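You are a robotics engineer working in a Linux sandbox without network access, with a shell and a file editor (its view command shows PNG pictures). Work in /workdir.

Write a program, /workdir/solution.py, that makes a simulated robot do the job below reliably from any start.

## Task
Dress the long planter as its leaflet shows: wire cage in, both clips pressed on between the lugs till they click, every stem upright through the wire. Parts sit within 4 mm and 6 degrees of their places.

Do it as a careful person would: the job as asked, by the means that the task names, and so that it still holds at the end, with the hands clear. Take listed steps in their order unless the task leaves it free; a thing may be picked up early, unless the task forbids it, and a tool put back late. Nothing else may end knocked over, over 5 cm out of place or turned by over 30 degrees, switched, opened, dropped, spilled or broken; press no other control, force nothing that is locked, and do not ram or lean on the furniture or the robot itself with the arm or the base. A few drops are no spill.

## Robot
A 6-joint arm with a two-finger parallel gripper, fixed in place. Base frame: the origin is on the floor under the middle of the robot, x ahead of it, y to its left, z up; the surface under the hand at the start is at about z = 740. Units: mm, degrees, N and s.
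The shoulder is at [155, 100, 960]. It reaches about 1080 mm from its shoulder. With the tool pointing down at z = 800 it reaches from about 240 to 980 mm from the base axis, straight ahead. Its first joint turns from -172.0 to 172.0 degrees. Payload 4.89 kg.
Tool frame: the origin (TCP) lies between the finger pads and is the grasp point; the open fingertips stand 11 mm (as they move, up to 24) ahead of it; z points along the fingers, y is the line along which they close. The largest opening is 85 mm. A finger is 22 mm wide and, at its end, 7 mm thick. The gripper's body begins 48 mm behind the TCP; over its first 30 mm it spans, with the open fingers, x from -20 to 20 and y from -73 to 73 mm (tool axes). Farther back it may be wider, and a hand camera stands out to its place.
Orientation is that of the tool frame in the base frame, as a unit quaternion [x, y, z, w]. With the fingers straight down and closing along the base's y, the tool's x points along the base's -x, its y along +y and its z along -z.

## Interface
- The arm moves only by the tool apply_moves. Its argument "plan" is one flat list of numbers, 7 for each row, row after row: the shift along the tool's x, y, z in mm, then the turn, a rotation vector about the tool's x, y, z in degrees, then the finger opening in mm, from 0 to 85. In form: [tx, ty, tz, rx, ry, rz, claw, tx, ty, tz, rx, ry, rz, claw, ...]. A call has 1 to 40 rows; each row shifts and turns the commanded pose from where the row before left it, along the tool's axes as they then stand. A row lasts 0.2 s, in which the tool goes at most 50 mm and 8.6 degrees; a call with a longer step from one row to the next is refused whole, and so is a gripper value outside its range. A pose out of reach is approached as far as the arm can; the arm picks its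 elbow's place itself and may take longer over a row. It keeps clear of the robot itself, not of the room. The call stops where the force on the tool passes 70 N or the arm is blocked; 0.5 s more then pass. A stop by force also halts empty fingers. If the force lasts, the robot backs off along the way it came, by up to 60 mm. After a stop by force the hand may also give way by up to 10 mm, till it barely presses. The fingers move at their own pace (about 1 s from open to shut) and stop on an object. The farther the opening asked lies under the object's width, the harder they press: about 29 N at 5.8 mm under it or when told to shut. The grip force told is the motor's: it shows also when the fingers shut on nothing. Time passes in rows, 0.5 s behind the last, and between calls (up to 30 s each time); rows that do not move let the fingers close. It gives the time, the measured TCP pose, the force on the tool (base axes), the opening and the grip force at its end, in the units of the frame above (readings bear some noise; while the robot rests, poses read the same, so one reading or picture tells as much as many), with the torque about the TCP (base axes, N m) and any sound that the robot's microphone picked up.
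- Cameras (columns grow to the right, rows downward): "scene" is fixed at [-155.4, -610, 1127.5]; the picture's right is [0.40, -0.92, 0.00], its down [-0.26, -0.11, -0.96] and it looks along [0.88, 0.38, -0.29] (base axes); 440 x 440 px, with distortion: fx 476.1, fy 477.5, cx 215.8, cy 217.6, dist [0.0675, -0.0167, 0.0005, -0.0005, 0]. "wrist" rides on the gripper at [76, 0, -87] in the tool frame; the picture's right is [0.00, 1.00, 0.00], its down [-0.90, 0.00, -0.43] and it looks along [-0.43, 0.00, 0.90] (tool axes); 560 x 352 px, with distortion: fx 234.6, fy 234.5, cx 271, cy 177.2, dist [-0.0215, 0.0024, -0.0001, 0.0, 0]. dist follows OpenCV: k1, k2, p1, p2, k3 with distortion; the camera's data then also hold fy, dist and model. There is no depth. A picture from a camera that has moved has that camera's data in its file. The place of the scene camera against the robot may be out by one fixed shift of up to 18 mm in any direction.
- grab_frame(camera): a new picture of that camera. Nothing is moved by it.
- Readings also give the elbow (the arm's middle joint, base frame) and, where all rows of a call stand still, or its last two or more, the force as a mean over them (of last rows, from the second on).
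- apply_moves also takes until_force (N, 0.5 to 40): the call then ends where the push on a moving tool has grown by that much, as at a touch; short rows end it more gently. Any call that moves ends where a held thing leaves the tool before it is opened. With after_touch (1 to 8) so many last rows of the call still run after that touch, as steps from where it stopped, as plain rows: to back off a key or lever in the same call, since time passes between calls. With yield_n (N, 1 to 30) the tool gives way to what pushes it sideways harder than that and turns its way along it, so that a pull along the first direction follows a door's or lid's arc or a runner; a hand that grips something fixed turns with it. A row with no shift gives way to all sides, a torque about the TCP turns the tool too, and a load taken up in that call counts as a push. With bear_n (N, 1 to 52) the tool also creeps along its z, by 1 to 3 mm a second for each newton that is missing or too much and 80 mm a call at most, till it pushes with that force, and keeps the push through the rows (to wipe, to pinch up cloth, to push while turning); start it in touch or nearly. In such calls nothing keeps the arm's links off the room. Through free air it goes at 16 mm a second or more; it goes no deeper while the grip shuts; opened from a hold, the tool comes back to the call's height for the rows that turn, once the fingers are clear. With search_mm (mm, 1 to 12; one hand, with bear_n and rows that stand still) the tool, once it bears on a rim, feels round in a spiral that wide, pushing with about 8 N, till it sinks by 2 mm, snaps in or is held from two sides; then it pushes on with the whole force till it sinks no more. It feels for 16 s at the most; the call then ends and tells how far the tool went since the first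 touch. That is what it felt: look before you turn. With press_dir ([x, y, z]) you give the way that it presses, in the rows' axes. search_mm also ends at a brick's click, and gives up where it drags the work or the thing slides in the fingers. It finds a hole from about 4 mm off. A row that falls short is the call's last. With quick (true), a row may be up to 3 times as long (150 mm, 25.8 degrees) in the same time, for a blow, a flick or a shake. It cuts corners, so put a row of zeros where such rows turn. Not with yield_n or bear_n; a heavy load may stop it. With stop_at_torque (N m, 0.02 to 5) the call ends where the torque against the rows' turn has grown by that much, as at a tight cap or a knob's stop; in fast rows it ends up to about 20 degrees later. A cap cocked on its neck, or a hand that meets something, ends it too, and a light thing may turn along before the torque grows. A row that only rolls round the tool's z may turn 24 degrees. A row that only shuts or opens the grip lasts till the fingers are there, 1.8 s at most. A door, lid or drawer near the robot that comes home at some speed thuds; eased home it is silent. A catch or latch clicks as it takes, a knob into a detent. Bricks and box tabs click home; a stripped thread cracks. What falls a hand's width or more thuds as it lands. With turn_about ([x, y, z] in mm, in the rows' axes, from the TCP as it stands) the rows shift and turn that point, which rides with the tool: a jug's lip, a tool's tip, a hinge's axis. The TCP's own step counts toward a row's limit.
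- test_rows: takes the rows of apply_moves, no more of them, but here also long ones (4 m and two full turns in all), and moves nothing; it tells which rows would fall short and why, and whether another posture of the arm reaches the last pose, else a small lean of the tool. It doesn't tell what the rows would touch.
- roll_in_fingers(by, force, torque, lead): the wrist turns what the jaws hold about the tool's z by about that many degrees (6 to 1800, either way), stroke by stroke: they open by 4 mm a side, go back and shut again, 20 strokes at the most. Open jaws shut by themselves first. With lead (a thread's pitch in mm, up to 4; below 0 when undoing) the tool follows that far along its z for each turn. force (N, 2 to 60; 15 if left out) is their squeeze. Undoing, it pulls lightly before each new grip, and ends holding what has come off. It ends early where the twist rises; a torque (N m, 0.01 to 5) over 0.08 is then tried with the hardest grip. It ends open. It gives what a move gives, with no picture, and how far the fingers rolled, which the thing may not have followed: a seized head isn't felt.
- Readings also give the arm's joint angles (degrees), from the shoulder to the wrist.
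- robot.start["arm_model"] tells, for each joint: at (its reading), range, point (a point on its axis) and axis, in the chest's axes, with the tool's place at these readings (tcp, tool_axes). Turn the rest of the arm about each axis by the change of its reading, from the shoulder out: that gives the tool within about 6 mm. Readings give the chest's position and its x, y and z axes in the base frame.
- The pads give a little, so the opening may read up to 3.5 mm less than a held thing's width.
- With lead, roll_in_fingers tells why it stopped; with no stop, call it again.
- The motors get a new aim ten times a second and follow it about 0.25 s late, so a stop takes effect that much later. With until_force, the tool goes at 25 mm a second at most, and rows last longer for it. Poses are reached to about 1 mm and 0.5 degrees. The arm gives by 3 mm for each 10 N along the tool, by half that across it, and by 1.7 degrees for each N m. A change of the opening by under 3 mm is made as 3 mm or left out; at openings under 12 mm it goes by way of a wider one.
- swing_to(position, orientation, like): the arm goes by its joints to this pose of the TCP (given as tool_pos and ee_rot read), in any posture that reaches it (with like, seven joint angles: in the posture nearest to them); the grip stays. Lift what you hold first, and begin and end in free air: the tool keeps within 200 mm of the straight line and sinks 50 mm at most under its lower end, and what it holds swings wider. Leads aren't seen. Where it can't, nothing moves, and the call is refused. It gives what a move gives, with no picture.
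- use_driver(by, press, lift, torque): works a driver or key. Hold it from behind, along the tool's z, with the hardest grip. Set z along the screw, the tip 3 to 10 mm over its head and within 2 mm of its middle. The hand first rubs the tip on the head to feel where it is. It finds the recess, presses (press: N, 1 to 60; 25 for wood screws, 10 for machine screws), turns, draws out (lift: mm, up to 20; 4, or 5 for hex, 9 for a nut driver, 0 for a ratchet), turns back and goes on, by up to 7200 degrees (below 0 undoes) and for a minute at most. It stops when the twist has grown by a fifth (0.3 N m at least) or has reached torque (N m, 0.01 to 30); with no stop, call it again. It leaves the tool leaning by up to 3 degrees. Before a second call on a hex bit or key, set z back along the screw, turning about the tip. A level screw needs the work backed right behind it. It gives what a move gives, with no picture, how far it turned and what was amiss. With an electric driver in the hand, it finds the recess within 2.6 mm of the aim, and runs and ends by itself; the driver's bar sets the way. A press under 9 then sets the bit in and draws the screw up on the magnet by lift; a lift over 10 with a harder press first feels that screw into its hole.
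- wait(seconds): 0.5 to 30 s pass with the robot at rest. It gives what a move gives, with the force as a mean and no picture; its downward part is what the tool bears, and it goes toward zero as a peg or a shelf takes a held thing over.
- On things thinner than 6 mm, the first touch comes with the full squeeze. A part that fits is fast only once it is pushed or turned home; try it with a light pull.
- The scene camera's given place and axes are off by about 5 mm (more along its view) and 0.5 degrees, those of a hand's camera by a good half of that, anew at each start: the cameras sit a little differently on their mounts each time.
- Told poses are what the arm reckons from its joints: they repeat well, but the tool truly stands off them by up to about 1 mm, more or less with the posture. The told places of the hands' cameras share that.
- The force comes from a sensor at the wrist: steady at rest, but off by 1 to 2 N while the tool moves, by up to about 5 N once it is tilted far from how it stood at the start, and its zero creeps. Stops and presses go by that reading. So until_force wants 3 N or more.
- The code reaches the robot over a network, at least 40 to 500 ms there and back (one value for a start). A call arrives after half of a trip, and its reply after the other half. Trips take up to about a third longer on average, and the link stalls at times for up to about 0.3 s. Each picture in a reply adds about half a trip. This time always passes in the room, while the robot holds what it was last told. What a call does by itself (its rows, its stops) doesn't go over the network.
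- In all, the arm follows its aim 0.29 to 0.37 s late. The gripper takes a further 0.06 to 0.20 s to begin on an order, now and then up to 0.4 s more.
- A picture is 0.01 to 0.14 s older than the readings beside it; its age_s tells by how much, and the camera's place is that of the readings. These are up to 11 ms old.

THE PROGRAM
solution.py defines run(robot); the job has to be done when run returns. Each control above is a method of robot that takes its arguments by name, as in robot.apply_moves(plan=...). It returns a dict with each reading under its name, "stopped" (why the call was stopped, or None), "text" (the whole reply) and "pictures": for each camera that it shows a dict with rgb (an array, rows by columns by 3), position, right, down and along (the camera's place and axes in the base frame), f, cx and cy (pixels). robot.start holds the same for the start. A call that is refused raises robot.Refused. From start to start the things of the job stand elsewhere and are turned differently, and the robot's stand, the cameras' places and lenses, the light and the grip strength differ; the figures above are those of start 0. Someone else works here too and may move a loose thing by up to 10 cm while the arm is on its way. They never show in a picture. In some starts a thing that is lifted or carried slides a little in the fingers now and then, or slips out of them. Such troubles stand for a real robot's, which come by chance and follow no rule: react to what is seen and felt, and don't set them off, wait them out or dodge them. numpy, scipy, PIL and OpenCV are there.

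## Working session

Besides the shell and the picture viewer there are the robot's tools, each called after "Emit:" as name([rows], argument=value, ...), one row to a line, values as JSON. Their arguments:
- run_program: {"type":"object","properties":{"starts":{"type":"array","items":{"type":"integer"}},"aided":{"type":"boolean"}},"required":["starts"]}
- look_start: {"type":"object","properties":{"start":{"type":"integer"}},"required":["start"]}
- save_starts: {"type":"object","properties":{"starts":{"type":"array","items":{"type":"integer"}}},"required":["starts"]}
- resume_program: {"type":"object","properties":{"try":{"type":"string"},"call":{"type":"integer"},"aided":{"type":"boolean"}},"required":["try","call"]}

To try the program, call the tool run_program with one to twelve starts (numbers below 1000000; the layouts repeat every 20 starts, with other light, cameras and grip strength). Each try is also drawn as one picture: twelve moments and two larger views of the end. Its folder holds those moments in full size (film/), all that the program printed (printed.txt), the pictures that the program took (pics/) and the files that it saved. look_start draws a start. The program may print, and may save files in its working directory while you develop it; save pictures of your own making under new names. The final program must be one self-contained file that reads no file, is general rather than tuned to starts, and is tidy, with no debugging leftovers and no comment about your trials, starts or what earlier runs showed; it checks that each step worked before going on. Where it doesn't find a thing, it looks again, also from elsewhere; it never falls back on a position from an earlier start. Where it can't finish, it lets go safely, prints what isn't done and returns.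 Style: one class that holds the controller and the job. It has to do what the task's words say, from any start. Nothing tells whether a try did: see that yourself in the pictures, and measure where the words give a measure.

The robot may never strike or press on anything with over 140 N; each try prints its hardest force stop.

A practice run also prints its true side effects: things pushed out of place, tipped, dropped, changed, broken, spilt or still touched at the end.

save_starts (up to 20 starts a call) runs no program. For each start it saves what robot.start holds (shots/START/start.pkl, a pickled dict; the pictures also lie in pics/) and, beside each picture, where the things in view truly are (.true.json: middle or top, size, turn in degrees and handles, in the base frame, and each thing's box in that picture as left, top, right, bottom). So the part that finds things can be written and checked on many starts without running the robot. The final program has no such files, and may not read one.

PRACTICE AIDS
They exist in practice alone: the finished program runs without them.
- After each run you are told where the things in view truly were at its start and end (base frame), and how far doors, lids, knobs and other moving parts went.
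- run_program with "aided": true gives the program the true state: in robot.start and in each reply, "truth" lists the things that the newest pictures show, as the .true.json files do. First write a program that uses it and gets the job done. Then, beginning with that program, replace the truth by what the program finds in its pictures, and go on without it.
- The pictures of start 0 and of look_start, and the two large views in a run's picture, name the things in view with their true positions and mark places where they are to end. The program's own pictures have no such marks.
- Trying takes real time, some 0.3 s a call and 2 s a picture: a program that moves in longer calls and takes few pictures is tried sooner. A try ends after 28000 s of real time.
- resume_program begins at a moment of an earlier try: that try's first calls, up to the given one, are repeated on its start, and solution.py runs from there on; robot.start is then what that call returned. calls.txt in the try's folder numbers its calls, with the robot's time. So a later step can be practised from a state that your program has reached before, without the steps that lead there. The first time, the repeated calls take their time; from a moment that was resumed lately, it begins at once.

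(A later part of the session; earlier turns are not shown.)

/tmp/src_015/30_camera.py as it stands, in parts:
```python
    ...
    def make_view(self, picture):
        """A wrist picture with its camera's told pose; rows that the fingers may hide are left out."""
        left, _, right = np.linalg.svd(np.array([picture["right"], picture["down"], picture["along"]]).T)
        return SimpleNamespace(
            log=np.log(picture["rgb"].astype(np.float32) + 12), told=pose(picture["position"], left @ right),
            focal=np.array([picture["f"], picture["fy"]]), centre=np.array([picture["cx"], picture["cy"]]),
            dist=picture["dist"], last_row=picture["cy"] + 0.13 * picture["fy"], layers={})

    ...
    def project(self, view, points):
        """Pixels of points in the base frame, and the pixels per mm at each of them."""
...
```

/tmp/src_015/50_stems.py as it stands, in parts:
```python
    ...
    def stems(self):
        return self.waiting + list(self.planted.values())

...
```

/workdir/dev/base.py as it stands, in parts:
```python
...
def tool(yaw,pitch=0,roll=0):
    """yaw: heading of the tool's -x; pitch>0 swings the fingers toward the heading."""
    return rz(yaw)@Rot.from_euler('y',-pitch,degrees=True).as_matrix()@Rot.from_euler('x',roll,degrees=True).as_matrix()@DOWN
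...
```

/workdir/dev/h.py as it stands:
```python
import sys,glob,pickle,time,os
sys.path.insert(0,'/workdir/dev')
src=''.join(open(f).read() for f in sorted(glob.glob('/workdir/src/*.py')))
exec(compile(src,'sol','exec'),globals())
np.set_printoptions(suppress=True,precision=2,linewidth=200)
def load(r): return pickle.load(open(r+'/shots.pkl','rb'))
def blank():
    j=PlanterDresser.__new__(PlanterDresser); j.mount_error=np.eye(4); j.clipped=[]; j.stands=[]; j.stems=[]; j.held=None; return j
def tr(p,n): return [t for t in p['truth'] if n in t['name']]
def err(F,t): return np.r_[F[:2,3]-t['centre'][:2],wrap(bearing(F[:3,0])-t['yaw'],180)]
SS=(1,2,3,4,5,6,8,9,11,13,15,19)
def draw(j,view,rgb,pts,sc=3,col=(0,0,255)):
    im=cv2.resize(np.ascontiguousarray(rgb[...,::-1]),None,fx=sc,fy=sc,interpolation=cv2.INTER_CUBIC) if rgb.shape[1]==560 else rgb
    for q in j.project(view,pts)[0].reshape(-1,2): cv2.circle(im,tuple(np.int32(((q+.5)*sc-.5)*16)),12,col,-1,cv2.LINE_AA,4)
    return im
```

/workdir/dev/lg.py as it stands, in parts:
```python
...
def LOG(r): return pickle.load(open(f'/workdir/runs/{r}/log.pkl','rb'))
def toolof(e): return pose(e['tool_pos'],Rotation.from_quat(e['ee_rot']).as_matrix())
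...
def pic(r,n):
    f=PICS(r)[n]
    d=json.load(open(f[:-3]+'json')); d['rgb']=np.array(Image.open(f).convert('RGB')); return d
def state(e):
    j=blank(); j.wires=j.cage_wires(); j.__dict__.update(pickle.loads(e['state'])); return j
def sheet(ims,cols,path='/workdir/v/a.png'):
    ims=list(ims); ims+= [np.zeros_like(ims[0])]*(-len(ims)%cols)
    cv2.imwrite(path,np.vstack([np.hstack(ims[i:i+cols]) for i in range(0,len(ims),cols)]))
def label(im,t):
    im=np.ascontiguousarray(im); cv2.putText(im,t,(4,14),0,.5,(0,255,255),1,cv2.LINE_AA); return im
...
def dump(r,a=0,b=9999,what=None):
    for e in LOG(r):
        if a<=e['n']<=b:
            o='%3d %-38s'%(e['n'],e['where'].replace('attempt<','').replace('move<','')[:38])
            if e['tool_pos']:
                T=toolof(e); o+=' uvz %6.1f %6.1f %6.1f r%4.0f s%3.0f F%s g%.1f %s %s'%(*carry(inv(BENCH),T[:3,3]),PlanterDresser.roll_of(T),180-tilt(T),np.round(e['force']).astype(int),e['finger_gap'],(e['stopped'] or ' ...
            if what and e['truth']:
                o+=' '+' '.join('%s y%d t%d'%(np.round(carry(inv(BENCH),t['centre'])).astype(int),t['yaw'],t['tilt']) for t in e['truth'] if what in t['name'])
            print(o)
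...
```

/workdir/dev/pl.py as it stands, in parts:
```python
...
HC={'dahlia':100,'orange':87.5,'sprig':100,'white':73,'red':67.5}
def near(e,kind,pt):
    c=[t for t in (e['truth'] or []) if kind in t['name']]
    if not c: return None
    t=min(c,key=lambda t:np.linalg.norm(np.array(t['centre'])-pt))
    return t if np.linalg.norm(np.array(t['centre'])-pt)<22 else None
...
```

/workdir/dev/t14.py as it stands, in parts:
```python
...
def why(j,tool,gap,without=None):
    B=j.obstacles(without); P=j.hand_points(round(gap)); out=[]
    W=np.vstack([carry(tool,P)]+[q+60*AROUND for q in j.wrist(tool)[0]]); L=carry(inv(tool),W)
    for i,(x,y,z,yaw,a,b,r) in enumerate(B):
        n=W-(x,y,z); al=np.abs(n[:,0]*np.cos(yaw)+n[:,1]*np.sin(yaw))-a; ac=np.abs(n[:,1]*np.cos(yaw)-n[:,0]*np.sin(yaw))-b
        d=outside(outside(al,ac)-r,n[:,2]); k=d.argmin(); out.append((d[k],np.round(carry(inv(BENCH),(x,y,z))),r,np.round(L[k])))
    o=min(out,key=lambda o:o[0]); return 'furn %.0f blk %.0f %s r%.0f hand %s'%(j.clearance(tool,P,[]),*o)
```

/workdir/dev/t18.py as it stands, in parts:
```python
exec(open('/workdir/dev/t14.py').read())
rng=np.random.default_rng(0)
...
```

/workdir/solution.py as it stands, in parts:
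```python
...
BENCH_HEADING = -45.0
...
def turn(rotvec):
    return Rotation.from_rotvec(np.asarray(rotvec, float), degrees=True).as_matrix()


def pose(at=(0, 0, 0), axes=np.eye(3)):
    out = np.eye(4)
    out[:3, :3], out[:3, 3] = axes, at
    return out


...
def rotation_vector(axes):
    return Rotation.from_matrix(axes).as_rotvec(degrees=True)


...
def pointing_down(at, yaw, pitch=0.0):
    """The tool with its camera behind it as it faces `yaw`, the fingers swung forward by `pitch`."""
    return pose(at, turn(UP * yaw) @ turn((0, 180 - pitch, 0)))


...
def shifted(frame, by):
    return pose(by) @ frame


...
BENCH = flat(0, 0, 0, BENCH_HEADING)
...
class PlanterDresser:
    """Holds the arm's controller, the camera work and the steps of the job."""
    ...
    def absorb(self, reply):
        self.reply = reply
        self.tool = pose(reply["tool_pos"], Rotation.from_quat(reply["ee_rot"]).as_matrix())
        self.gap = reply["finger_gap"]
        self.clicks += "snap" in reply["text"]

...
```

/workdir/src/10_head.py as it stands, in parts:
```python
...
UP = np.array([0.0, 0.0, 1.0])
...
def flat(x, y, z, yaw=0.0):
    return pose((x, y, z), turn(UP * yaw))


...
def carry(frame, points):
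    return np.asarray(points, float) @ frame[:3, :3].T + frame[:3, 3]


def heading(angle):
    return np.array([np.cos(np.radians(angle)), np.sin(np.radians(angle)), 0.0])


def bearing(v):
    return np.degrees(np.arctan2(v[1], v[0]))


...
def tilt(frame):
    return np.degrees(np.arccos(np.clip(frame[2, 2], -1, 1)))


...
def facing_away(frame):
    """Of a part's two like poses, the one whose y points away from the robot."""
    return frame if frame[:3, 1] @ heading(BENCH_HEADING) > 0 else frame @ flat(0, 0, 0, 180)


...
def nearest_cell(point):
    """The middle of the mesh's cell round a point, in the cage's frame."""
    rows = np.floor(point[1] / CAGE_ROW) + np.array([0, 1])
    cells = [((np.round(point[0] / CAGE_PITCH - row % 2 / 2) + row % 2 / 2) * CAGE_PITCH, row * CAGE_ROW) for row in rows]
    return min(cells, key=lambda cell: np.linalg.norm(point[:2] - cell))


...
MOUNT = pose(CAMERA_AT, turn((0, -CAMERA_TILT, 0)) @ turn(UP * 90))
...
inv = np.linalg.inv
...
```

View /workdir/v/a.png

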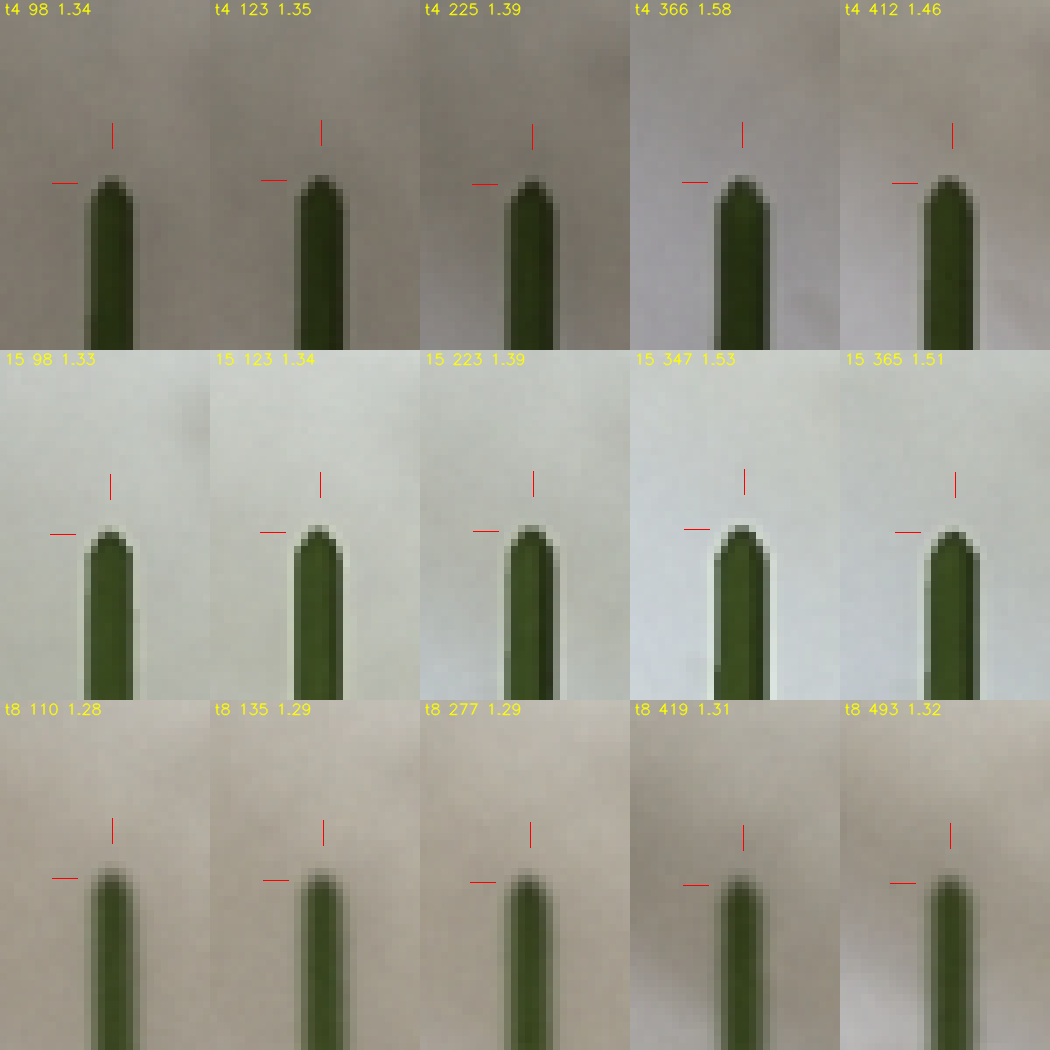

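View /workdir/v/b.png

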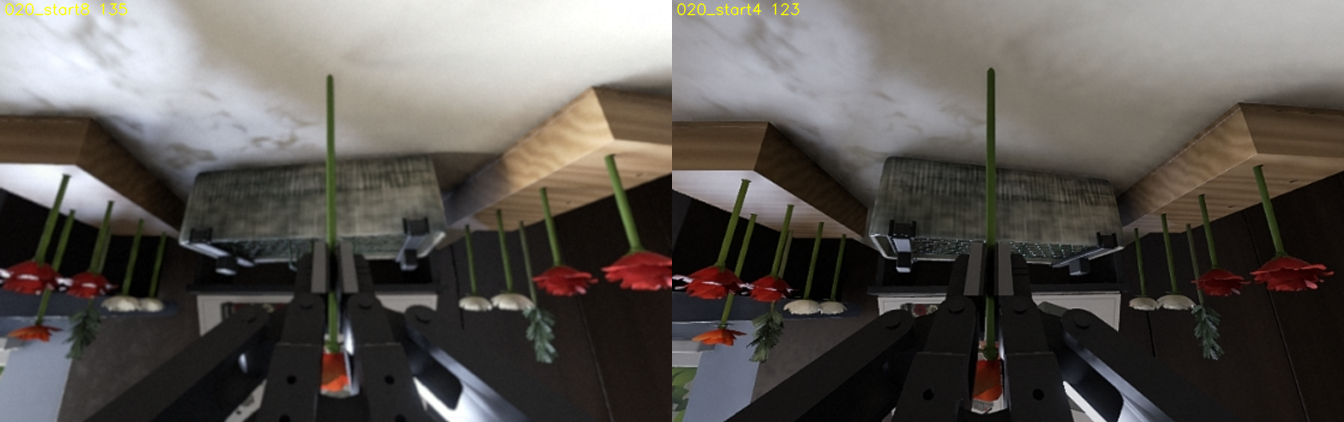

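```bash
cd /workdir && cat > dev/t25.py <<'E'
exec(open('/workdir/dev/pl.py').read())
D=[]
for r in ('020_start4','020_start15','020_start8','016_start0','016_start3','016_start6','016_start8'):
    L=LOG(r)
    for i,e in enumerate(L):
        if e['where'].startswith('grip<set_stem') and i+8<len(L):
            j=state(e); a=L[i-1]; k=state(L[i+1]); st=k.stems[-1]
            g=max(n for n in range(i) if L[n]['where'].startswith('snap<gauge_stem'))
            m=i+2
            while m<len(L)-1 and 'stands_well' in L[m]['where']:
                m+=1
                if m>i+4 and L[m]['call']!='grab_frame' and np.abs(state(L[m]).cage-k.cage).max()>0: break
            q=state(L[m]); s2=[s for s in q.stems if s.cell==st.cell]
            if not s2: continue
            S=toolof(e)@j.held.hold; c0=carry(S,UP*HC[st.kind]); t0=near(a,st.kind,c0); t2=near(L[i+1],st.kind,c0)
            if not(t0 and t2) or abs(t2['tilt']-tilt(s2[0].pose))>1.3: continue
            first='take_stem' in L[g-5]['where'] or 'take_stem' in L[g-4]['where'] or 'take_stem' in L[g-6]['where']
            D.append(dict(r=r,n=e['n'],kind=st.kind,cell=st.cell,pic=pic(r,L[g]['n']),me=j.mount_error,gtool=toolof(L[g-1]),ttool=toolof(L[g-2]),tforce=L[g-2]['force'],before=state(L[g-2]).held.hold,hold=j.held.hold,grip=j.held.grip,
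               rtool=toolof(e),atool=toolof(a),meas=s2[0].pose,t0=t0,t2=t2,first=first,stop=a['stopped'],cage=j.cage))
pickle.dump(D,open('/workdir/dev/place.pkl','wb'))
for r in sorted({d['r'] for d in D}):
    R=[d for d in D if d['r']==r]
    E=np.array([(inv(d['rtool']@d['hold'])@d['meas'])[:2,3] for d in R]); B=np.array([(inv(d['rtool']@d['before'])@d['meas'])[:2,3] for d in R if d['first']])
    dz=np.array([d['t0']['centre'][2]-d['t2']['centre'][2]-(inv(d['cage'])@d['atool']@d['hold'])[2,3] for d in R])
    mv=np.array([((d['rtool']-d['atool'])[:3,3]) for d in R])
    print(r,len(R),'gauge err',np.median(E,0),E.std(0),'prior err',np.median(B,0),1.48*np.median(abs(B-np.median(B,0)),0),'dz %.2f'%dz.mean(),'settle',mv.mean(0),mv.std(0))
E
python3 dev/t25.py
```

```text
016_start0 4 gauge err [3.35 0.43] [1.61 1.6 ] prior err [3.35 1.2 ] [2.08 1.29] dz 0.01 settle [-0.07 -0.12 -0.25] [0.13 0.16 0.39]
016_start3 4 gauge err [3.97 0.1 ] [0.58 2.32] prior err [3.35 0.23] [0.73 3.38] dz 0.55 settle [ 0.   -0.05 -0.12] [0.   0.05 0.22]
016_start6 4 gauge err [4.52 0.92] [1.34 3.21] prior err [3.4 0.3] [1.66 1.96] dz 0.57 settle [0.03 0.05 0.02] [0.04 0.09 0.11]
016_start8 4 gauge err [ 0.69 -0.84] [1.29 1.44] prior err [-0.18 -0.71] [0.53 1.71] dz 0.33 settle [-0.07  0.07 -0.15] [0.04 0.19 0.27]
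020_start15 39 gauge err [1.68 0.6 ] [2.18 1.53] prior err [0.42 0.27] [1.13 1.21] dz 0.06 settle [-0.02  0.05 -0.07] [0.2  0.22 0.23]
020_start4 36 gauge err [ 2.09 -0.41] [1.29 1.38] prior err [ 0.78 -0.17] [1.58 1.19] dz 0.09 settle [0.03 0.04 0.  ] [0.18 0.21 0.3 ]
020_start8 25 gauge err [2.74 1.67] [1.67 1.81] prior err [-0.1   1.29] [1.15 1.78] dz 0.60 settle [-0.   -0.   -0.06] [0.09 0.06 0.23]
```

```bash
cd /workdir && cat > dev/t26.py <<'E'
exec(open('/workdir/dev/lg.py').read())
r='020_start8'; L=LOG(r); ims=[]
j0=state(L[139]); Srel=toolof(L[139])@j0.held.hold; Sm=state(L[153]).stems[-1].pose
for n in (137,143,145,149):
    j=state(L[n]); p=pic(r,n); v=j.make_view(p)
    S=v.told@inv(MOUNT)@j0.held.hold if n==137 else Sm
    c=j.project(v,carry(S,UP*35))[0]; x,y=np.int32(c); y=max(y,55); sc=7
    im=np.clip((p['rgb'][y-55:y+55,x-25:x+25,::-1]/255.)**.6*255,0,255).astype('uint8')
    im=cv2.resize(np.ascontiguousarray(im),None,fx=sc,fy=sc,interpolation=cv2.INTER_CUBIC)
    def dots(P,col,rad=1):
        for q in j.project(v,P)[0].reshape(-1,2): cv2.circle(im,tuple(np.int32(((q-(x-25,y-55))+.5)*sc)),rad,col,-1)
    dots(carry(S,np.arange(0,100,10)[:,None]*UP),(0,0,255),2)
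    if n>137:
        dots(Srel[:3,3],(255,255,0),3)
    for z in (10,73): dots(carry(j.cage,[(45,0,z)+8.66*heading(a) for a in range(30,390,60)]),(0,255,255),2)
    ims.append(label(im,str(n)))
sheet(ims,4)
E
python3 dev/t26.py
```

```text
(no output)
```

View /workdir/v/a.png

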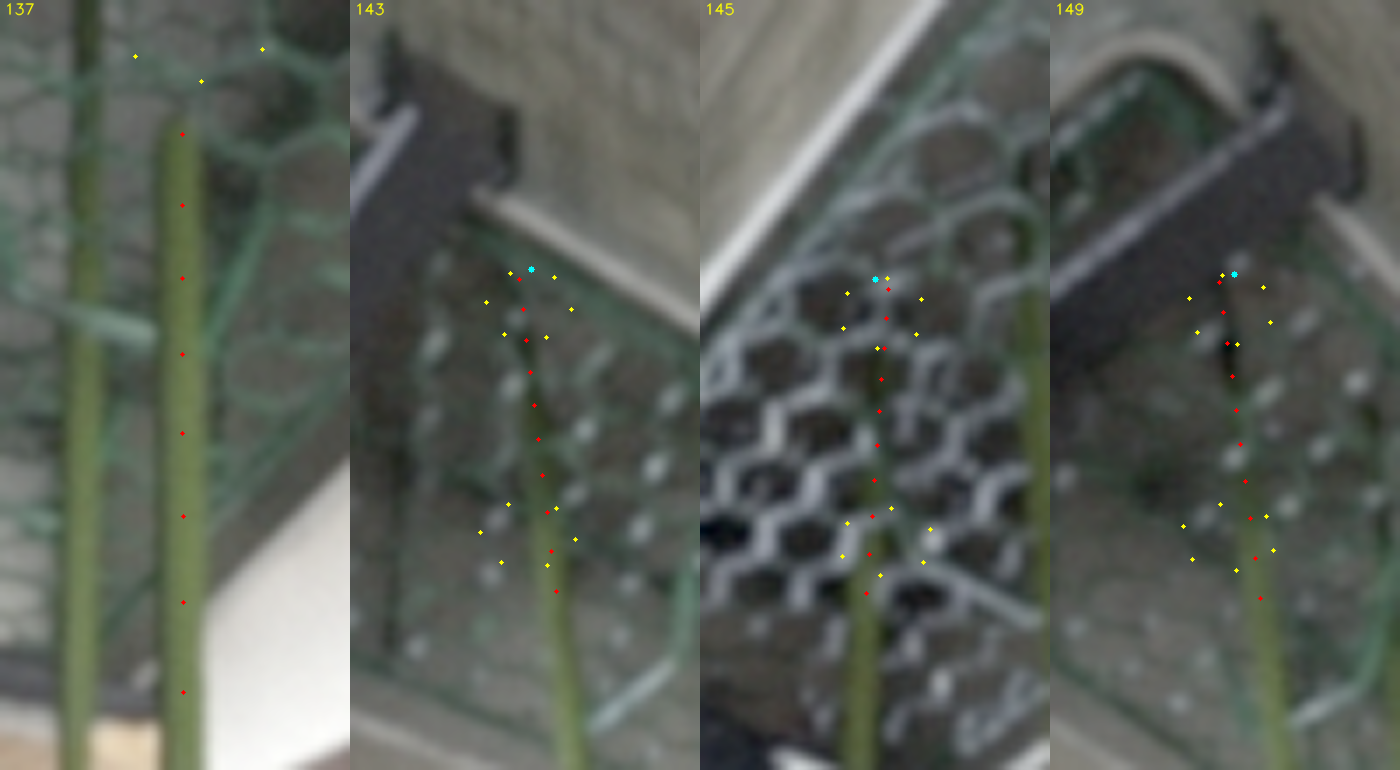

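```bash
cd /workdir && cat > dev/ts.py <<'E'
exec(open('/workdir/dev/hist.py').read())
def series(r,a=0,b=99999,thr=1.9):
    """changes of things that stand in the planter"""
    L=LOG(r); last=[]
    p=tr(L[0],'planter')[0]; P=facing_away(flat(*p['centre'][:2],740,p['yaw']))
    for e in L[:b]:
        if not e['truth']: continue
        o=''
        for t in e['truth']:
            q=carry(inv(P),t['centre']); k=t['name'].split()[1 if 'long' in t['name'] or 'wire' in t['name'] else 2 if 'sprig' in t['name'] or 'dahlia' in t['name'] else 1][0]
            if 'clip' in t['name']: continue
            if 'cage' in t['name'] or 'planter' in t['name'] or (abs(q[0])<125 and abs(q[1])<58 and q[2]<HC2[k]+2):
                m=[x for x in last if x[0]==t['name'] and np.linalg.norm(x[1]-q)<19]
                if not m: last.append([t['name'],q,t['tilt'],t['yaw']]); continue
                m=m[0]
                if np.linalg.norm(m[1]-q)>(thr if k not in 'cp' else 1.2) or abs(m[2]-t['tilt'])>1:
                    if e['n']>=a: o+=' %s(%.0f,%.0f)>%+.0f,%+.0f t%d>%d'%(k,*m[1][:2],*(q-m[1])[:2],m[2],t['tilt'])
                    m[1:]=q,t['tilt'],t['yaw']
        if o: print(e['n'],e['where'].replace('attempt<','').replace('<plant','').replace('<persist','')[:20],o)
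HC2={'d':106,'o':94,'s':106,'w':80,'r':74}
if sys.argv[0].endswith('ts.py'): series(sys.argv[1],int(sys.argv[2]),int(sys.argv[3]))
E
echo 15; python3 dev/ts.py 020_start15 100 860; echo 4; python3 dev/ts.py 020_start4 100 700; python3 dev/lg.py d 020_start15 334 345; sed -n '45,52p' runs/020_start4/printed.txt | cut -c1-150
```

```text
15
128 grip<set_stem<dress  o(44,-1)>+0,-4 t2>4
153 grip<set_stem<dress  o(-47,-4)>+2,-1 t2>3
178 grip<set_stem<dress  s(88,-3)>+1,-4 t2>5
203 grip<set_stem<dress  s(-91,-2)>+1,-2 t1>2
228 grip<set_stem<dress  w(21,41)>+4,+1 t1>4
253 grip<set_stem<dress  w(20,-42)>-3,+2 t1>3
278 grip<set_stem<dress  w(-23,40)>+4,+1 t2>6
313 grip<set_stem<dress  w(18,-40)>-0,+4 t3>4 w(-24,-40)>+2,+6 t1>5
341 feel<set_stem<dress  d(-2,-3)>+2,-2 t1>3 o(-45,-5)>+5,+3 t3>6 w(25,42)>+1,-0 t4>6
350 feel<set_stem<dress  s(-90,-4)>+2,+1 t2>2
359 feel<set_stem<dress  s(-88,-2)>+5,+3 t2>5
368 feel<set_stem<dress  c(-1,1)>+1,-0 t0>0 s(89,-8)>+1,-2 t5>5
419 feel<set_stem<dress  c(1,1)>-1,+2 t0>1 d(-0,-6)>+7,+9 t3>5 o(44,-5)>+3,+4 t4>3 o(-40,-2)>+0,+3 t6>6 s(90,-9)>+0,+4 t5>4 s(-83,1)>+0,+9 t5>8 w(26,42)>+0,+3 t6>8 w(-19,41)>+1,+2 t6>8 w(17,-36)>+2,+3 t4>5 w(-22,-34)>+0,+3 t5>8 r(68,42)>-0,+4 t1>4
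420 feel<set_stem<dress  d(7,3)>-0,+5 t5>8 o(48,-1)>+3,+1 t3>5
421 grip<set_stem<dress  c(0,3)>-0,-1 t1>0 r(-70,44)>+0,-4 t2>1
422 move<set_stem<dress  r(-70,41)>+2,+4 t1>5
446 grip<set_stem<dress  r(67,-39)>-1,-2 t2>3
759 feel<take_stem<dress  o(-40,1)>+0,+4 t6>8 s(90,-5)>+4,+0 t4>5 r(66,-41)>-2,+2 t3>4
761 move<take_stem<dress  s(94,-5)>+0,+3 t5>4 w(19,-34)>-1,-2 t5>5
775 feel<take_stem<dress  w(18,-36)>+1,+2 t5>6 r(64,-39)>-0,+5 t4>5
776 grip<take_stem<dress  s(-83,10)>-1,-2 t8>7
777 move<take_stem<dress  c(0,1)>-1,+0 t0>0 d(6,8)>-2,-1 t8>8 o(50,1)>-2,+2 t5>4 o(-39,5)>-2,-1 t8>8 s(-84,8)>-3,+1 t7>7 w(27,45)>-2,-1 t8>6 w(-18,43)>-2,-1 t8>6 w(19,-34)>-2,-1 t6>6 w(-22,-31)>-2,-1 t8>7 r(67,46)>-3,-1 t4>5 r(-68,45)>-2,-1 t5>4
791 feel<take_stem<dress  o(49,3)>+0,+4 t4>5 s(-87,9)>-1,+2 t7>7
793 move<take_stem<dress  s(-88,11)>-3,+0 t7>7
809 move<take_stem<dress  o(49,7)>-0,-6 t5>4 s(94,-2)>-1,-3 t4>5 w(25,43)>+0,-6 t6>6 w(17,-34)>-1,-2 t6>6 r(64,-34)>-2,-3 t5>5 r(64,45)>-1,-8 t5>6
827 feel<take_stem<dress  s(93,-5)>-1,+2 t5>4 s(-91,11)>-1,+2 t7>10 w(25,37)>-1,+2 t6>6 w(16,-36)>+4,+3 t6>7 w(-23,-33)>+3,-2 t7>7
829 move<take_stem<dress  d(4,7)>+1,-2 t8>8 s(93,-3)>+1,-2 t4>5 s(-91,14)>-0,-3 t10>9 w(25,39)>+1,-2 t6>6 r(-69,44)>+3,-2 t4>4
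4
103 grip<set_stem<dress  d(-1,-3)>-1,-3 t1>3
128 grip<set_stem<dress  o(-47,-2)>+1,-4 t2>5
153 grip<set_stem<dress  o(46,-1)>-2,-3 t1>4
178 grip<set_stem<dress  s(-89,-2)>+2,-2 t1>3
205 grip<set_stem<dress  s(86,-0)>+1,-4 t1>3
255 grip<set_stem<dress  w(-23,-41)>-3,+4 t1>3
256 move<set_stem<dress  w(-26,-37)>+0,+2 t3>5
280 grip<set_stem<dress  w(21,43)>-5,-2 t1>5
307 grip<set_stem<dress  w(22,-42)>-1,+9 t1>6
345 feel<set_stem<dress  w(21,-33)>+0,-7 t6>1
346 grip<set_stem<dress  w(22,-40)>-1,-2 t1>3
378 feel<set_stem<dress  w(-24,43)>-4,-1 t2>5
380 grip<set_stem<dress  w(-28,42)>+1,-5 t5>6 r(-70,43)>+5,-4 t2>6
416 feel<set_stem<dress  r(-65,39)>-4,+6 t6>2
417 grip<set_stem<dress  r(-69,44)>+4,-5 t2>6
418 move<set_stem<dress  r(-65,40)>-0,-2 t6>7
452 feel<set_stem<dress  c(-1,0)>-0,+1 t0>1 d(-1,-6)>+3,+5 t3>2 o(-46,-6)>+1,+2 t5>4 o(44,-4)>-3,+4 t4>4 s(-87,-4)>-1,+2 t3>2 s(88,-4)>+2,+3 t3>2 w(21,-42)>-3,+7 t3>5 w(17,41)>+1,-3 t5>5 w(-26,-35)>+3,+3 t5>7
453 feel<set_stem<dress  d(2,-1)>-3,+11 t2>8 s(90,-1)>+4,+0 t2>4 r(-65,37)>-5,+6 t7>2
454 grip<set_stem<dress  r(-70,44)>+5,-2 t2>6
490 feel<set_stem<dress  r(-65,42)>-3,+2 t6>1
491 grip<set_stem<dress  r(-68,44)>+3,-2 t1>4
516 feel<set_stem<dress  s(93,-1)>-3,-2 t4>3
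555 grip<set_stem<dress  r(-68,-40)>+4,+0 t1>4
583 grip<set_stem<dress  r(67,-41)>+4,+0 t1>3
600 feel<take_stem<dress  o(40,-0)>-1,+2 t4>6
602 feel<take_stem<dress  o(-45,-4)>+4,+8 t4>5 o(39,2)>+0,+2 t6>6 s(90,-2)>+4,+2 t3>4 w(18,38)>+0,+2 t5>5
603 grip<take_stem<dress  r(67,44)>-4,-1 t2>5
604 move<take_stem<dress  w(18,41)>-1,-3 t5>6
610 move<travel<set_stem  w(18,-35)>+9,-5 t5>8
613 move<set_stem<dress  c(-1,2)>+1,-3 t1>0 o(-41,4)>+1,-6 t5>5 s(-88,-2)>+6,-1 t2>5 w(27,-40)>-0,-2 t8>9 w(-23,-32)>+1,-3 t7>6 r(63,43)>+0,-6 t5>6 r(70,-41)>+1,+2 t3>4 r(-65,42)>+0,-6 t4>8
628 move<travel<set_stem  c(-1,-1)>-0,+1 t0>0 o(-40,-2)>-0,-1 t5>8 o(39,4)>-0,+1 t6>8 s(-82,-4)>-1,+0 t5>8 s(94,0)>-0,-2 t4>7 w(27,-42)>-4,+8 t9>8 w(-27,37)>+2,-1 t6>7 w(17,38)>+8,+6 t6>5 w(-22,-35)>-1,+2 t6>9 r(63,37)>-0,+1 t6>8 r(71,-39)>-1,+2 t4>7 r(-65,36)>-5,+7 t8>5 r(-65,-40)>-4,-2 t4>8
630 feel<set_stem<dress  o(-41,-3)>-2,-1 t8>8
631 move<set_stem<dress  w(25,43)>-1,-0 t5>8
334 travel<gauge_stem<set_stem<plant<persi uvz  461.2  231.4  865.5 r   0 s 55 F[ 0 -2 -1] g4.8  
335 feel<gauge_stem<set_stem<plant<persist uvz  460.6  230.1  851.1 r   1 s 55 F[ 0 -2 -1] g4.8  
336 feel<gauge_stem<set_stem<plant<persist uvz  460.0  231.2  844.8 r   1 s 55 F[ 0 -3  0] g4.8 stopped in row 16: the force on the tool changed by as much  
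337 gauge_stem<set_stem<plant<persist<dres uvz  459.5  230.9  855.1 r   1 s 55 F[ 0 -2 -3] g4.8  
338 snap<gauge_stem<set_stem<plant<persist
339 travel<set_stem<plant<persist<dress    uvz  709.9  146.9  939.5 r 108 s 55 F[0 1 2] g4.8  
340 snap<set_stem<plant<persist<dress     
341 feel<set_stem<plant<persist<dress      uvz  707.6  149.1  870.3 r 109 s 55 F[0 1 2] g4.8 stopped in row 28: the force on the tool changed by as much  
342 set_stem<plant<persist<dress           uvz  710.0  149.6  941.3 r 109 s 55 F[0 2 0] g4.8  
343 travel<gauge_stem<set_stem<plant<persi uvz  460.0  230.2  866.3 r   1 s 54 F[ 1 -2 -1] g4.8  
344 feel<gauge_stem<set_stem<plant<persist uvz  461.5  231.4  851.3 r   1 s 54 F[ 0 -2 -2] g4.8  
345 feel<gauge_stem<set_stem<plant<persist uvz  461.2  230.9  845.9 r   1 s 54 F[ 0 -2  0] g4.8 stopped in row 12: the force on the tool changed by as much  
[0.13 0.6] => d 5 [ 0.8 -6.1] 8.4 False
d 65 room -7 pre 0.46 gauge 1.1 [-22.   -0.   -0.3] [0.13 0.4] room -6 [-0.1  0.5  6.1] gauge 1.0 [40.  -0.7  5.2] [-0.00 0.2] room -8 [-0.   2.4 36. 
stems oosswwwwrrrr
stems oosswwwwrrrr
the dahlia stem at 0, 0: no dahlia stem is to be found
stems oosswwwwrrrr
stems oosswwwwrrrr
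the dahlia stem at 0, 0: no dahlia stem is to be found
```

```bash
cd /workdir && cat > dev/t27.py <<'E'
exec(open('/workdir/dev/pl.py').read())
src=open('/workdir/dev/t14.py').read(); exec(src[src.index('def why'):])
for a in sys.argv[1:]:
    r,ns=a.split(':'); L=LOG(r)
    for n in map(int,ns.split(',')):
        e=L[n-1]; j=state(e); T=toolof(e); S=inv(j.cage)@T@j.held.hold; ax=S[:3,2]
        top=S[:3,3]+ax*(73-S[2,3])/ax[2]; cell=nearest_cell(top); R=j.cage[:3,:3]
        kind=[k for k in HC if near(e,k,carry(T@j.held.hold,UP*HC[k]))]
        kind=min(kind,key=lambda k:np.linalg.norm(near(e,k,carry(T@j.held.hold,UP*HC[k]))['centre']-carry(T@j.held.hold,UP*HC[k])))
        c0=carry(T@j.held.hold,UP*HC[kind]); t=near(e,kind,c0)
        print(r,n,kind,np.array(cell),'side %.0f'%bearing(S[:3,0]),'foot',S[:3,3]-(*cell,0),'top',top[:2]-cell,'tilt %.1f'%tilt(S),'true t',t['tilt'],'dC',(t['centre']-c0)@R,'F',np.array(e['force'])@R,'cage',carry(inv(j.cage),tr(e,'cage')[0]['centre']),tr(e,'cage')[0]['tilt'],(e['stopped'] or '')[:18]); print('     ',why(j,T,5))
E
python3 dev/t27.py 020_start15:339,341,350,359,368,417,419,420 020_start4:378,452,453; python3 dev/lg.py s "020_start15:338,340" 1.2 2
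```

```text
020_start15 339 red [67.5 39. ] side 13 foot [ 1.44 -0.37 88.75] top [ 1.39 -0.98] tilt 2.2 true t 2 dC [ 0.68  0.16 -0.7 ] F [-0.27 -0.61  1.6 ] cage [ 0.68 -0.55 50.5 ] 0 
      furn 95 blk 33 [650. 183. 912.] r20 hand [ 4.  9. 24.]
020_start15 341 red [67.5 39. ] side 14 foot [-0.15 -0.13 19.4 ] top [0.07 0.71] tilt 0.9 true t 1 dC [-1.26  0.46 -0.4 ] F [-0.67 -0.29  1.7 ] cage [ 2.31  0.11 50.5 ] 0 stopped in row 28:
      furn 58 blk 5 [702. 202. 882.] r20 hand [-11.  -9.  24.]
020_start15 350 red [67.5 39. ] side 6 foot [ 0.43 -0.31 19.6 ] top [0.27 0.36] tilt 0.7 true t 0 dC [-0.18  0.06  0.4 ] F [ 0.04 -0.36  1.3 ] cage [ 2.08 -0.52 50.5 ] 0 stopped in row 28:
      furn 59 blk 7 [702. 202. 882.] r20 hand [-11.  -6.  24.]
020_start15 359 red [67.5 39. ] side 8 foot [ 0.75 -1.06 18.19] top [ 0.61 -0.54] tilt 0.6 true t 0 dC [ 0.72 -0.04 -0.19] F [-0.82 -0.42  0.9 ] cage [ 1.4  -0.92 50.5 ] 0 stopped in row 30:
      furn 59 blk 8 [702. 202. 882.] r20 hand [-11. -10.  24.]
020_start15 368 red [67.5 39. ] side 8 foot [ 0.3  -0.43 19.77] top [ 0.31 -0.01] tilt 0.5 true t 0 dC [0.02 0.32 0.23] F [-0.74 -0.36  0.9 ] cage [ 1.92 -0.27 50.5 ] 0 stopped in row 28:
      furn 60 blk 8 [702. 202. 882.] r20 hand [-11. -10.  24.]
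020_start15 417 red [-67.5  39. ] side 176 foot [ 1.44  0.29 91.28] top [ 1.43 -0.36] tilt 2.0 true t 2 dC [-1.41 -0.85 -0.24] F [0.86 0.99 0.4 ] cage [ 2.26 -0.98 50.5 ] 0 
      furn 129 blk 29 [636. 320. 935.] r7 hand [ 14. -34. -24.]
020_start15 419 red [-67.5  39. ] side 176 foot [-1.15  1.52  3.6 ] top [-0.67  2.91] tilt 1.2 true t 2 dC [-0.92 -1.   -0.58] F [ 1.71 -0.78  0.8 ] cage [ 1.93  0.05 51.5 ] 1 
      furn 84 blk 9 [714. 235. 823.] r0 hand [11.  9. 24.]
020_start15 420 red [-67.5  39. ] side 176 foot [0.33 1.9  0.4 ] top [0.01 3.2 ] tilt 1.1 true t 2 dC [-0.88 -0.6  -0.39] F [1.04 1.4  1.4 ] cage [ 1.93  0.05 51.5 ] 1 
      furn 79 blk 6 [714. 235. 823.] r0 hand [11.  9. 24.]
020_start4 378 red [-67.5  39. ] side 178 foot [-0.58  1.64  3.76] top [-0.16  3.04] tilt 1.2 true t 2 dC [-0.11  0.19  0.25] F [ 0.24 -1.76 -1.1 ] cage [-0.21 -0.72 50.5 ] 0 
      furn 24 blk 9 [701. 308. 895.] r13 hand [-14. -39. -30.]
020_start4 452 red [-67.5  39. ] side 178 foot [0.05 2.64 5.12] top [-0.2   4.21] tilt 1.3 true t 2 dC [-0.86  0.11 -0.1 ] F [ 0.75 -2.87 -0.9 ] cage [-0.2  -0.24 50.5 ] 1 
      furn 23 blk 9 [702. 308. 895.] r13 hand [-14. -39. -30.]
020_start4 453 red [-67.5  39. ] side 177 foot [-0.46  0.49 -0.08] top [-0.23  2.45] tilt 1.5 true t 2 dC [-0.45  0.65  0.11] F [ 0.48 -2.14 -0.3 ] cage [ 0.66 -0.75 50.5 ] 0 
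      furn 21 blk 6 [743. 206. 823.] r0 hand [11. 10. 24.]
```

View /workdir/v/a.png

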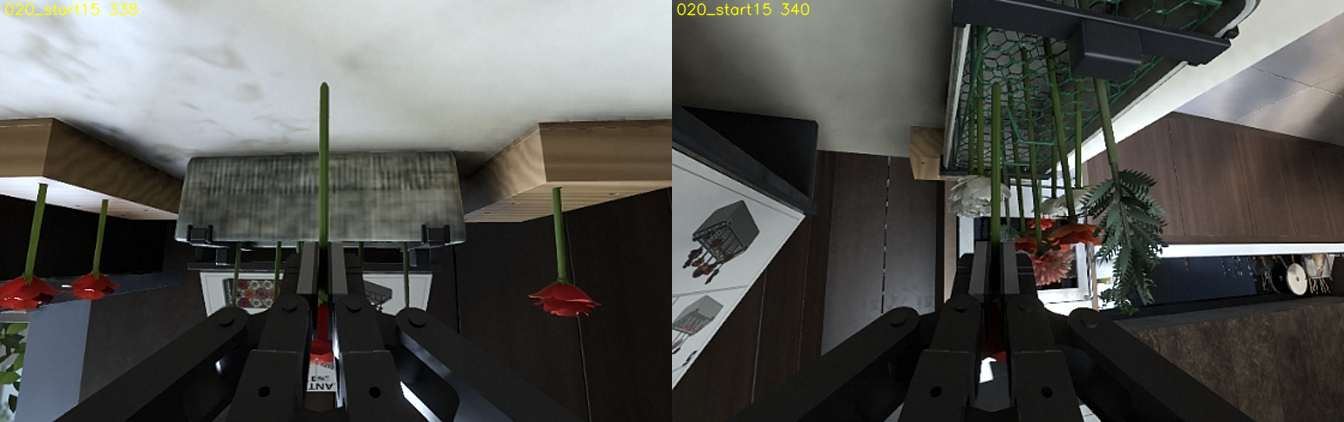

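```bash
cd /workdir && cat > dev/e6.py <<'E'


def run(robot):
    np.set_printoptions(suppress=True, precision=1, linewidth=200)
    j = PlanterDresser(robot)
    cmd = j.tool.copy()
    def rows(goal, pace, still=0, **k):
        nonlocal cmd
        shift, swing = (goal - cmd)[:3, 3], rotation_vector(cmd[:3, :3].T @ goal[:3, :3])
        n = int(max(np.linalg.norm(shift) / pace, np.linalg.norm(swing) / 8)) + 1
        path = [pose(cmd[:3, 3] + shift * p, cmd[:3, :3] @ turn(swing * p)) for p in np.arange(n + 1) / n]
        R = [[*(inv(a) @ b)[:3, 3], *rotation_vector((inv(a) @ b)[:3, :3]), 15] for a, b in zip(path, path[1:])] + [[0] * 6 + [15]] * still
        j.absorb(robot.apply_moves(plan=np.ravel(R).tolist(), **k)); cmd = goal
        return err()
    def err():
        return '%s%s' % ((j.tool - cmd)[:3, 3], np.round(rotation_vector(j.tool[:3, :3] @ cmd[:3, :3].T), 2).tolist())
    def wait(s):
        j.absorb(robot.wait(seconds=s)); return str((j.tool - cmd)[:3, 3])
    for roll in (0, 100, -100):
        A = pointing_down(carry(BENCH, (650, 220, 1130)), BENCH_HEADING + roll, 45)
        print(roll, 'go', rows(A, 45), wait(0.5), wait(1), wait(2))
        print('  down', rows(shifted(A, -UP * 80), 3, until_force=4), wait(0.5), wait(1))
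        print('  side', rows(shifted(A, (1, 0, -84)), 0.6, until_force=4), wait(0.5))
        print('  up', rows(shifted(A, (0, 0, -70)), 5, 3), wait(0.5))
E
cat src/*.py dev/e6.py > solution.py
```

```text
(no output)
```

Emit:
run_program(starts=[8])

```text
start 8: the program ran to its end; ended at 84 s after 33 calls; force stops 0; side effects: none; picture: runs/021_start8/film.png
truly, at the start (base frame, mm): long planter middle [628.0, -322.0, 783.0], turned -125.0 degrees; wire cage middle [527.0, -202.0, 790.0], turned -133.0 degrees; tall pink dahlia middle [738.0, -46.0, 845.0], turned -142.0 degrees; tall orange ranunculus middle [778.0, -96.0, 833.0], turned -142.0 degrees; tall orange ranunculus middle [419.0, -496.0, 833.0], turned -138.0 degrees; tall green sprig middle [820.0, -150.0, 845.0], turned -142.0 degrees; tall green sprig middle [465.0, -547.0, 845.0], turned -138.0 degrees; short white ranunculus middle [785.0, -201.0, 819.0], turned -142.0 degrees; short white ranunculus middle [523.0, -520.0, 819.0], turned -138.0 degrees; short white ranunculus middle [749.0, -155.0, 819.0], turned -142.0 degrees; short white ranunculus middle [483.0, -477.0, 819.0], turned -138.0 degrees; short red rose middle [713.0, -110.0, 813.0], turned -142.0 degrees; short red rose middle [444.0, -434.0, 813.0], turned -138.0 degrees; short red rose middle [677.0, -64.0, 813.0], turned -142.0 degrees; short red rose middle [405.0, -391.0, 813.0], turned -138.0 degrees; rim clip middle [650.0, -23.0, 756.0], turned -42.0 degrees
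truly, at the end (base frame, mm): long planter middle [628.0, -322.0, 783.0], turned -125.0 degrees; wire cage middle [527.0, -202.0, 790.0], turned -133.0 degrees; tall pink dahlia middle [738.0, -46.0, 845.0], turned -142.0 degrees; tall orange ranunculus middle [778.0, -96.0, 833.0], turned -142.0 degrees; tall orange ranunculus middle [419.0, -496.0, 833.0], turned -138.0 degrees; tall green sprig middle [820.0, -150.0, 845.0], turned -142.0 degrees; tall green sprig middle [465.0, -547.0, 845.0], turned -138.0 degrees; short white ranunculus middle [785.0, -201.0, 819.0], turned -142.0 degrees; short white ranunculus middle [523.0, -520.0, 819.0], turned -138.0 degrees; short white ranunculus middle [749.0, -155.0, 819.0], turned -142.0 degrees; short white ranunculus middle [483.0, -477.0, 819.0], turned -138.0 degrees; short red rose middle [713.0, -110.0, 813.0], turned -142.0 degrees; short red rose middle [444.0, -434.0, 813.0], turned -138.0 degrees; short red rose middle [677.0, -64.0, 813.0], turned -142.0 degrees; short red rose middle [405.0, -391.0, 813.0], turned -138.0 degrees; rim clip middle [650.0, -23.0, 756.0], turned -42.0 degrees
0 go [-0.4 -0.1  0.4][-0.13, 0.02, 0.16] [-0.4 -0.1  0.3] [-0.4 -0.1  0.3] [-0.4 -0.1  0.3]
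  down [-0.4 -0.2 -0.2][-0.17, 0.04, 0.25] [-0.5 -0.1 -0.1] [-0.5 -0.1 -0.1]
  side [-0.2 -0.4  0.3][-0.13, 0.02, 0.16] [-0.2 -0.4  0.3]
  up [-0.1 -0.5 -0.1][-0.13, 0.02, 0.16] [-0.1 -0.5 -0.2]
100 go [0.1 0.1 0.1][-0.28, -0.35, -0.11] [ 0.2  0.2 -0.1] [0.2 0.2 0. ] [0.2 0.2 0. ]
  down [ 0.4 -0.4  0.3][-0.22, -0.33, 0.02] [ 0.4 -0.4  0.2] [ 0.4 -0.4  0.2]
  side [ 0.3 -0.  -0.3][-0.18, -0.31, -0.08] [ 0.3 -0.  -0.2]
  up [ 0.7 -0.  -0.1][-0.28, -0.35, -0.11] [ 0.7 -0.  -0.2]
-100 go [  0.8   0.7 -36.3][-0.24, -0.34, -83.57] [  0.8   0.6 -36.2] [  0.8   0.6 -36.2] [  0.8   0.6 -36.2]
  down [  0.7   0.2 -36.3][-0.28, -0.18, -83.59] [  0.7   0.2 -36.3] [  0.7   0.2 -36.3]
  side [ -0.2  -0.4 -35.8][-0.28, -0.18, -83.59] [ -0.2  -0.4 -35.8]
  up [  0.6   0.1 -35.9][-0.28, -0.18, -83.59] [  0.6   0.1 -35.9]
```

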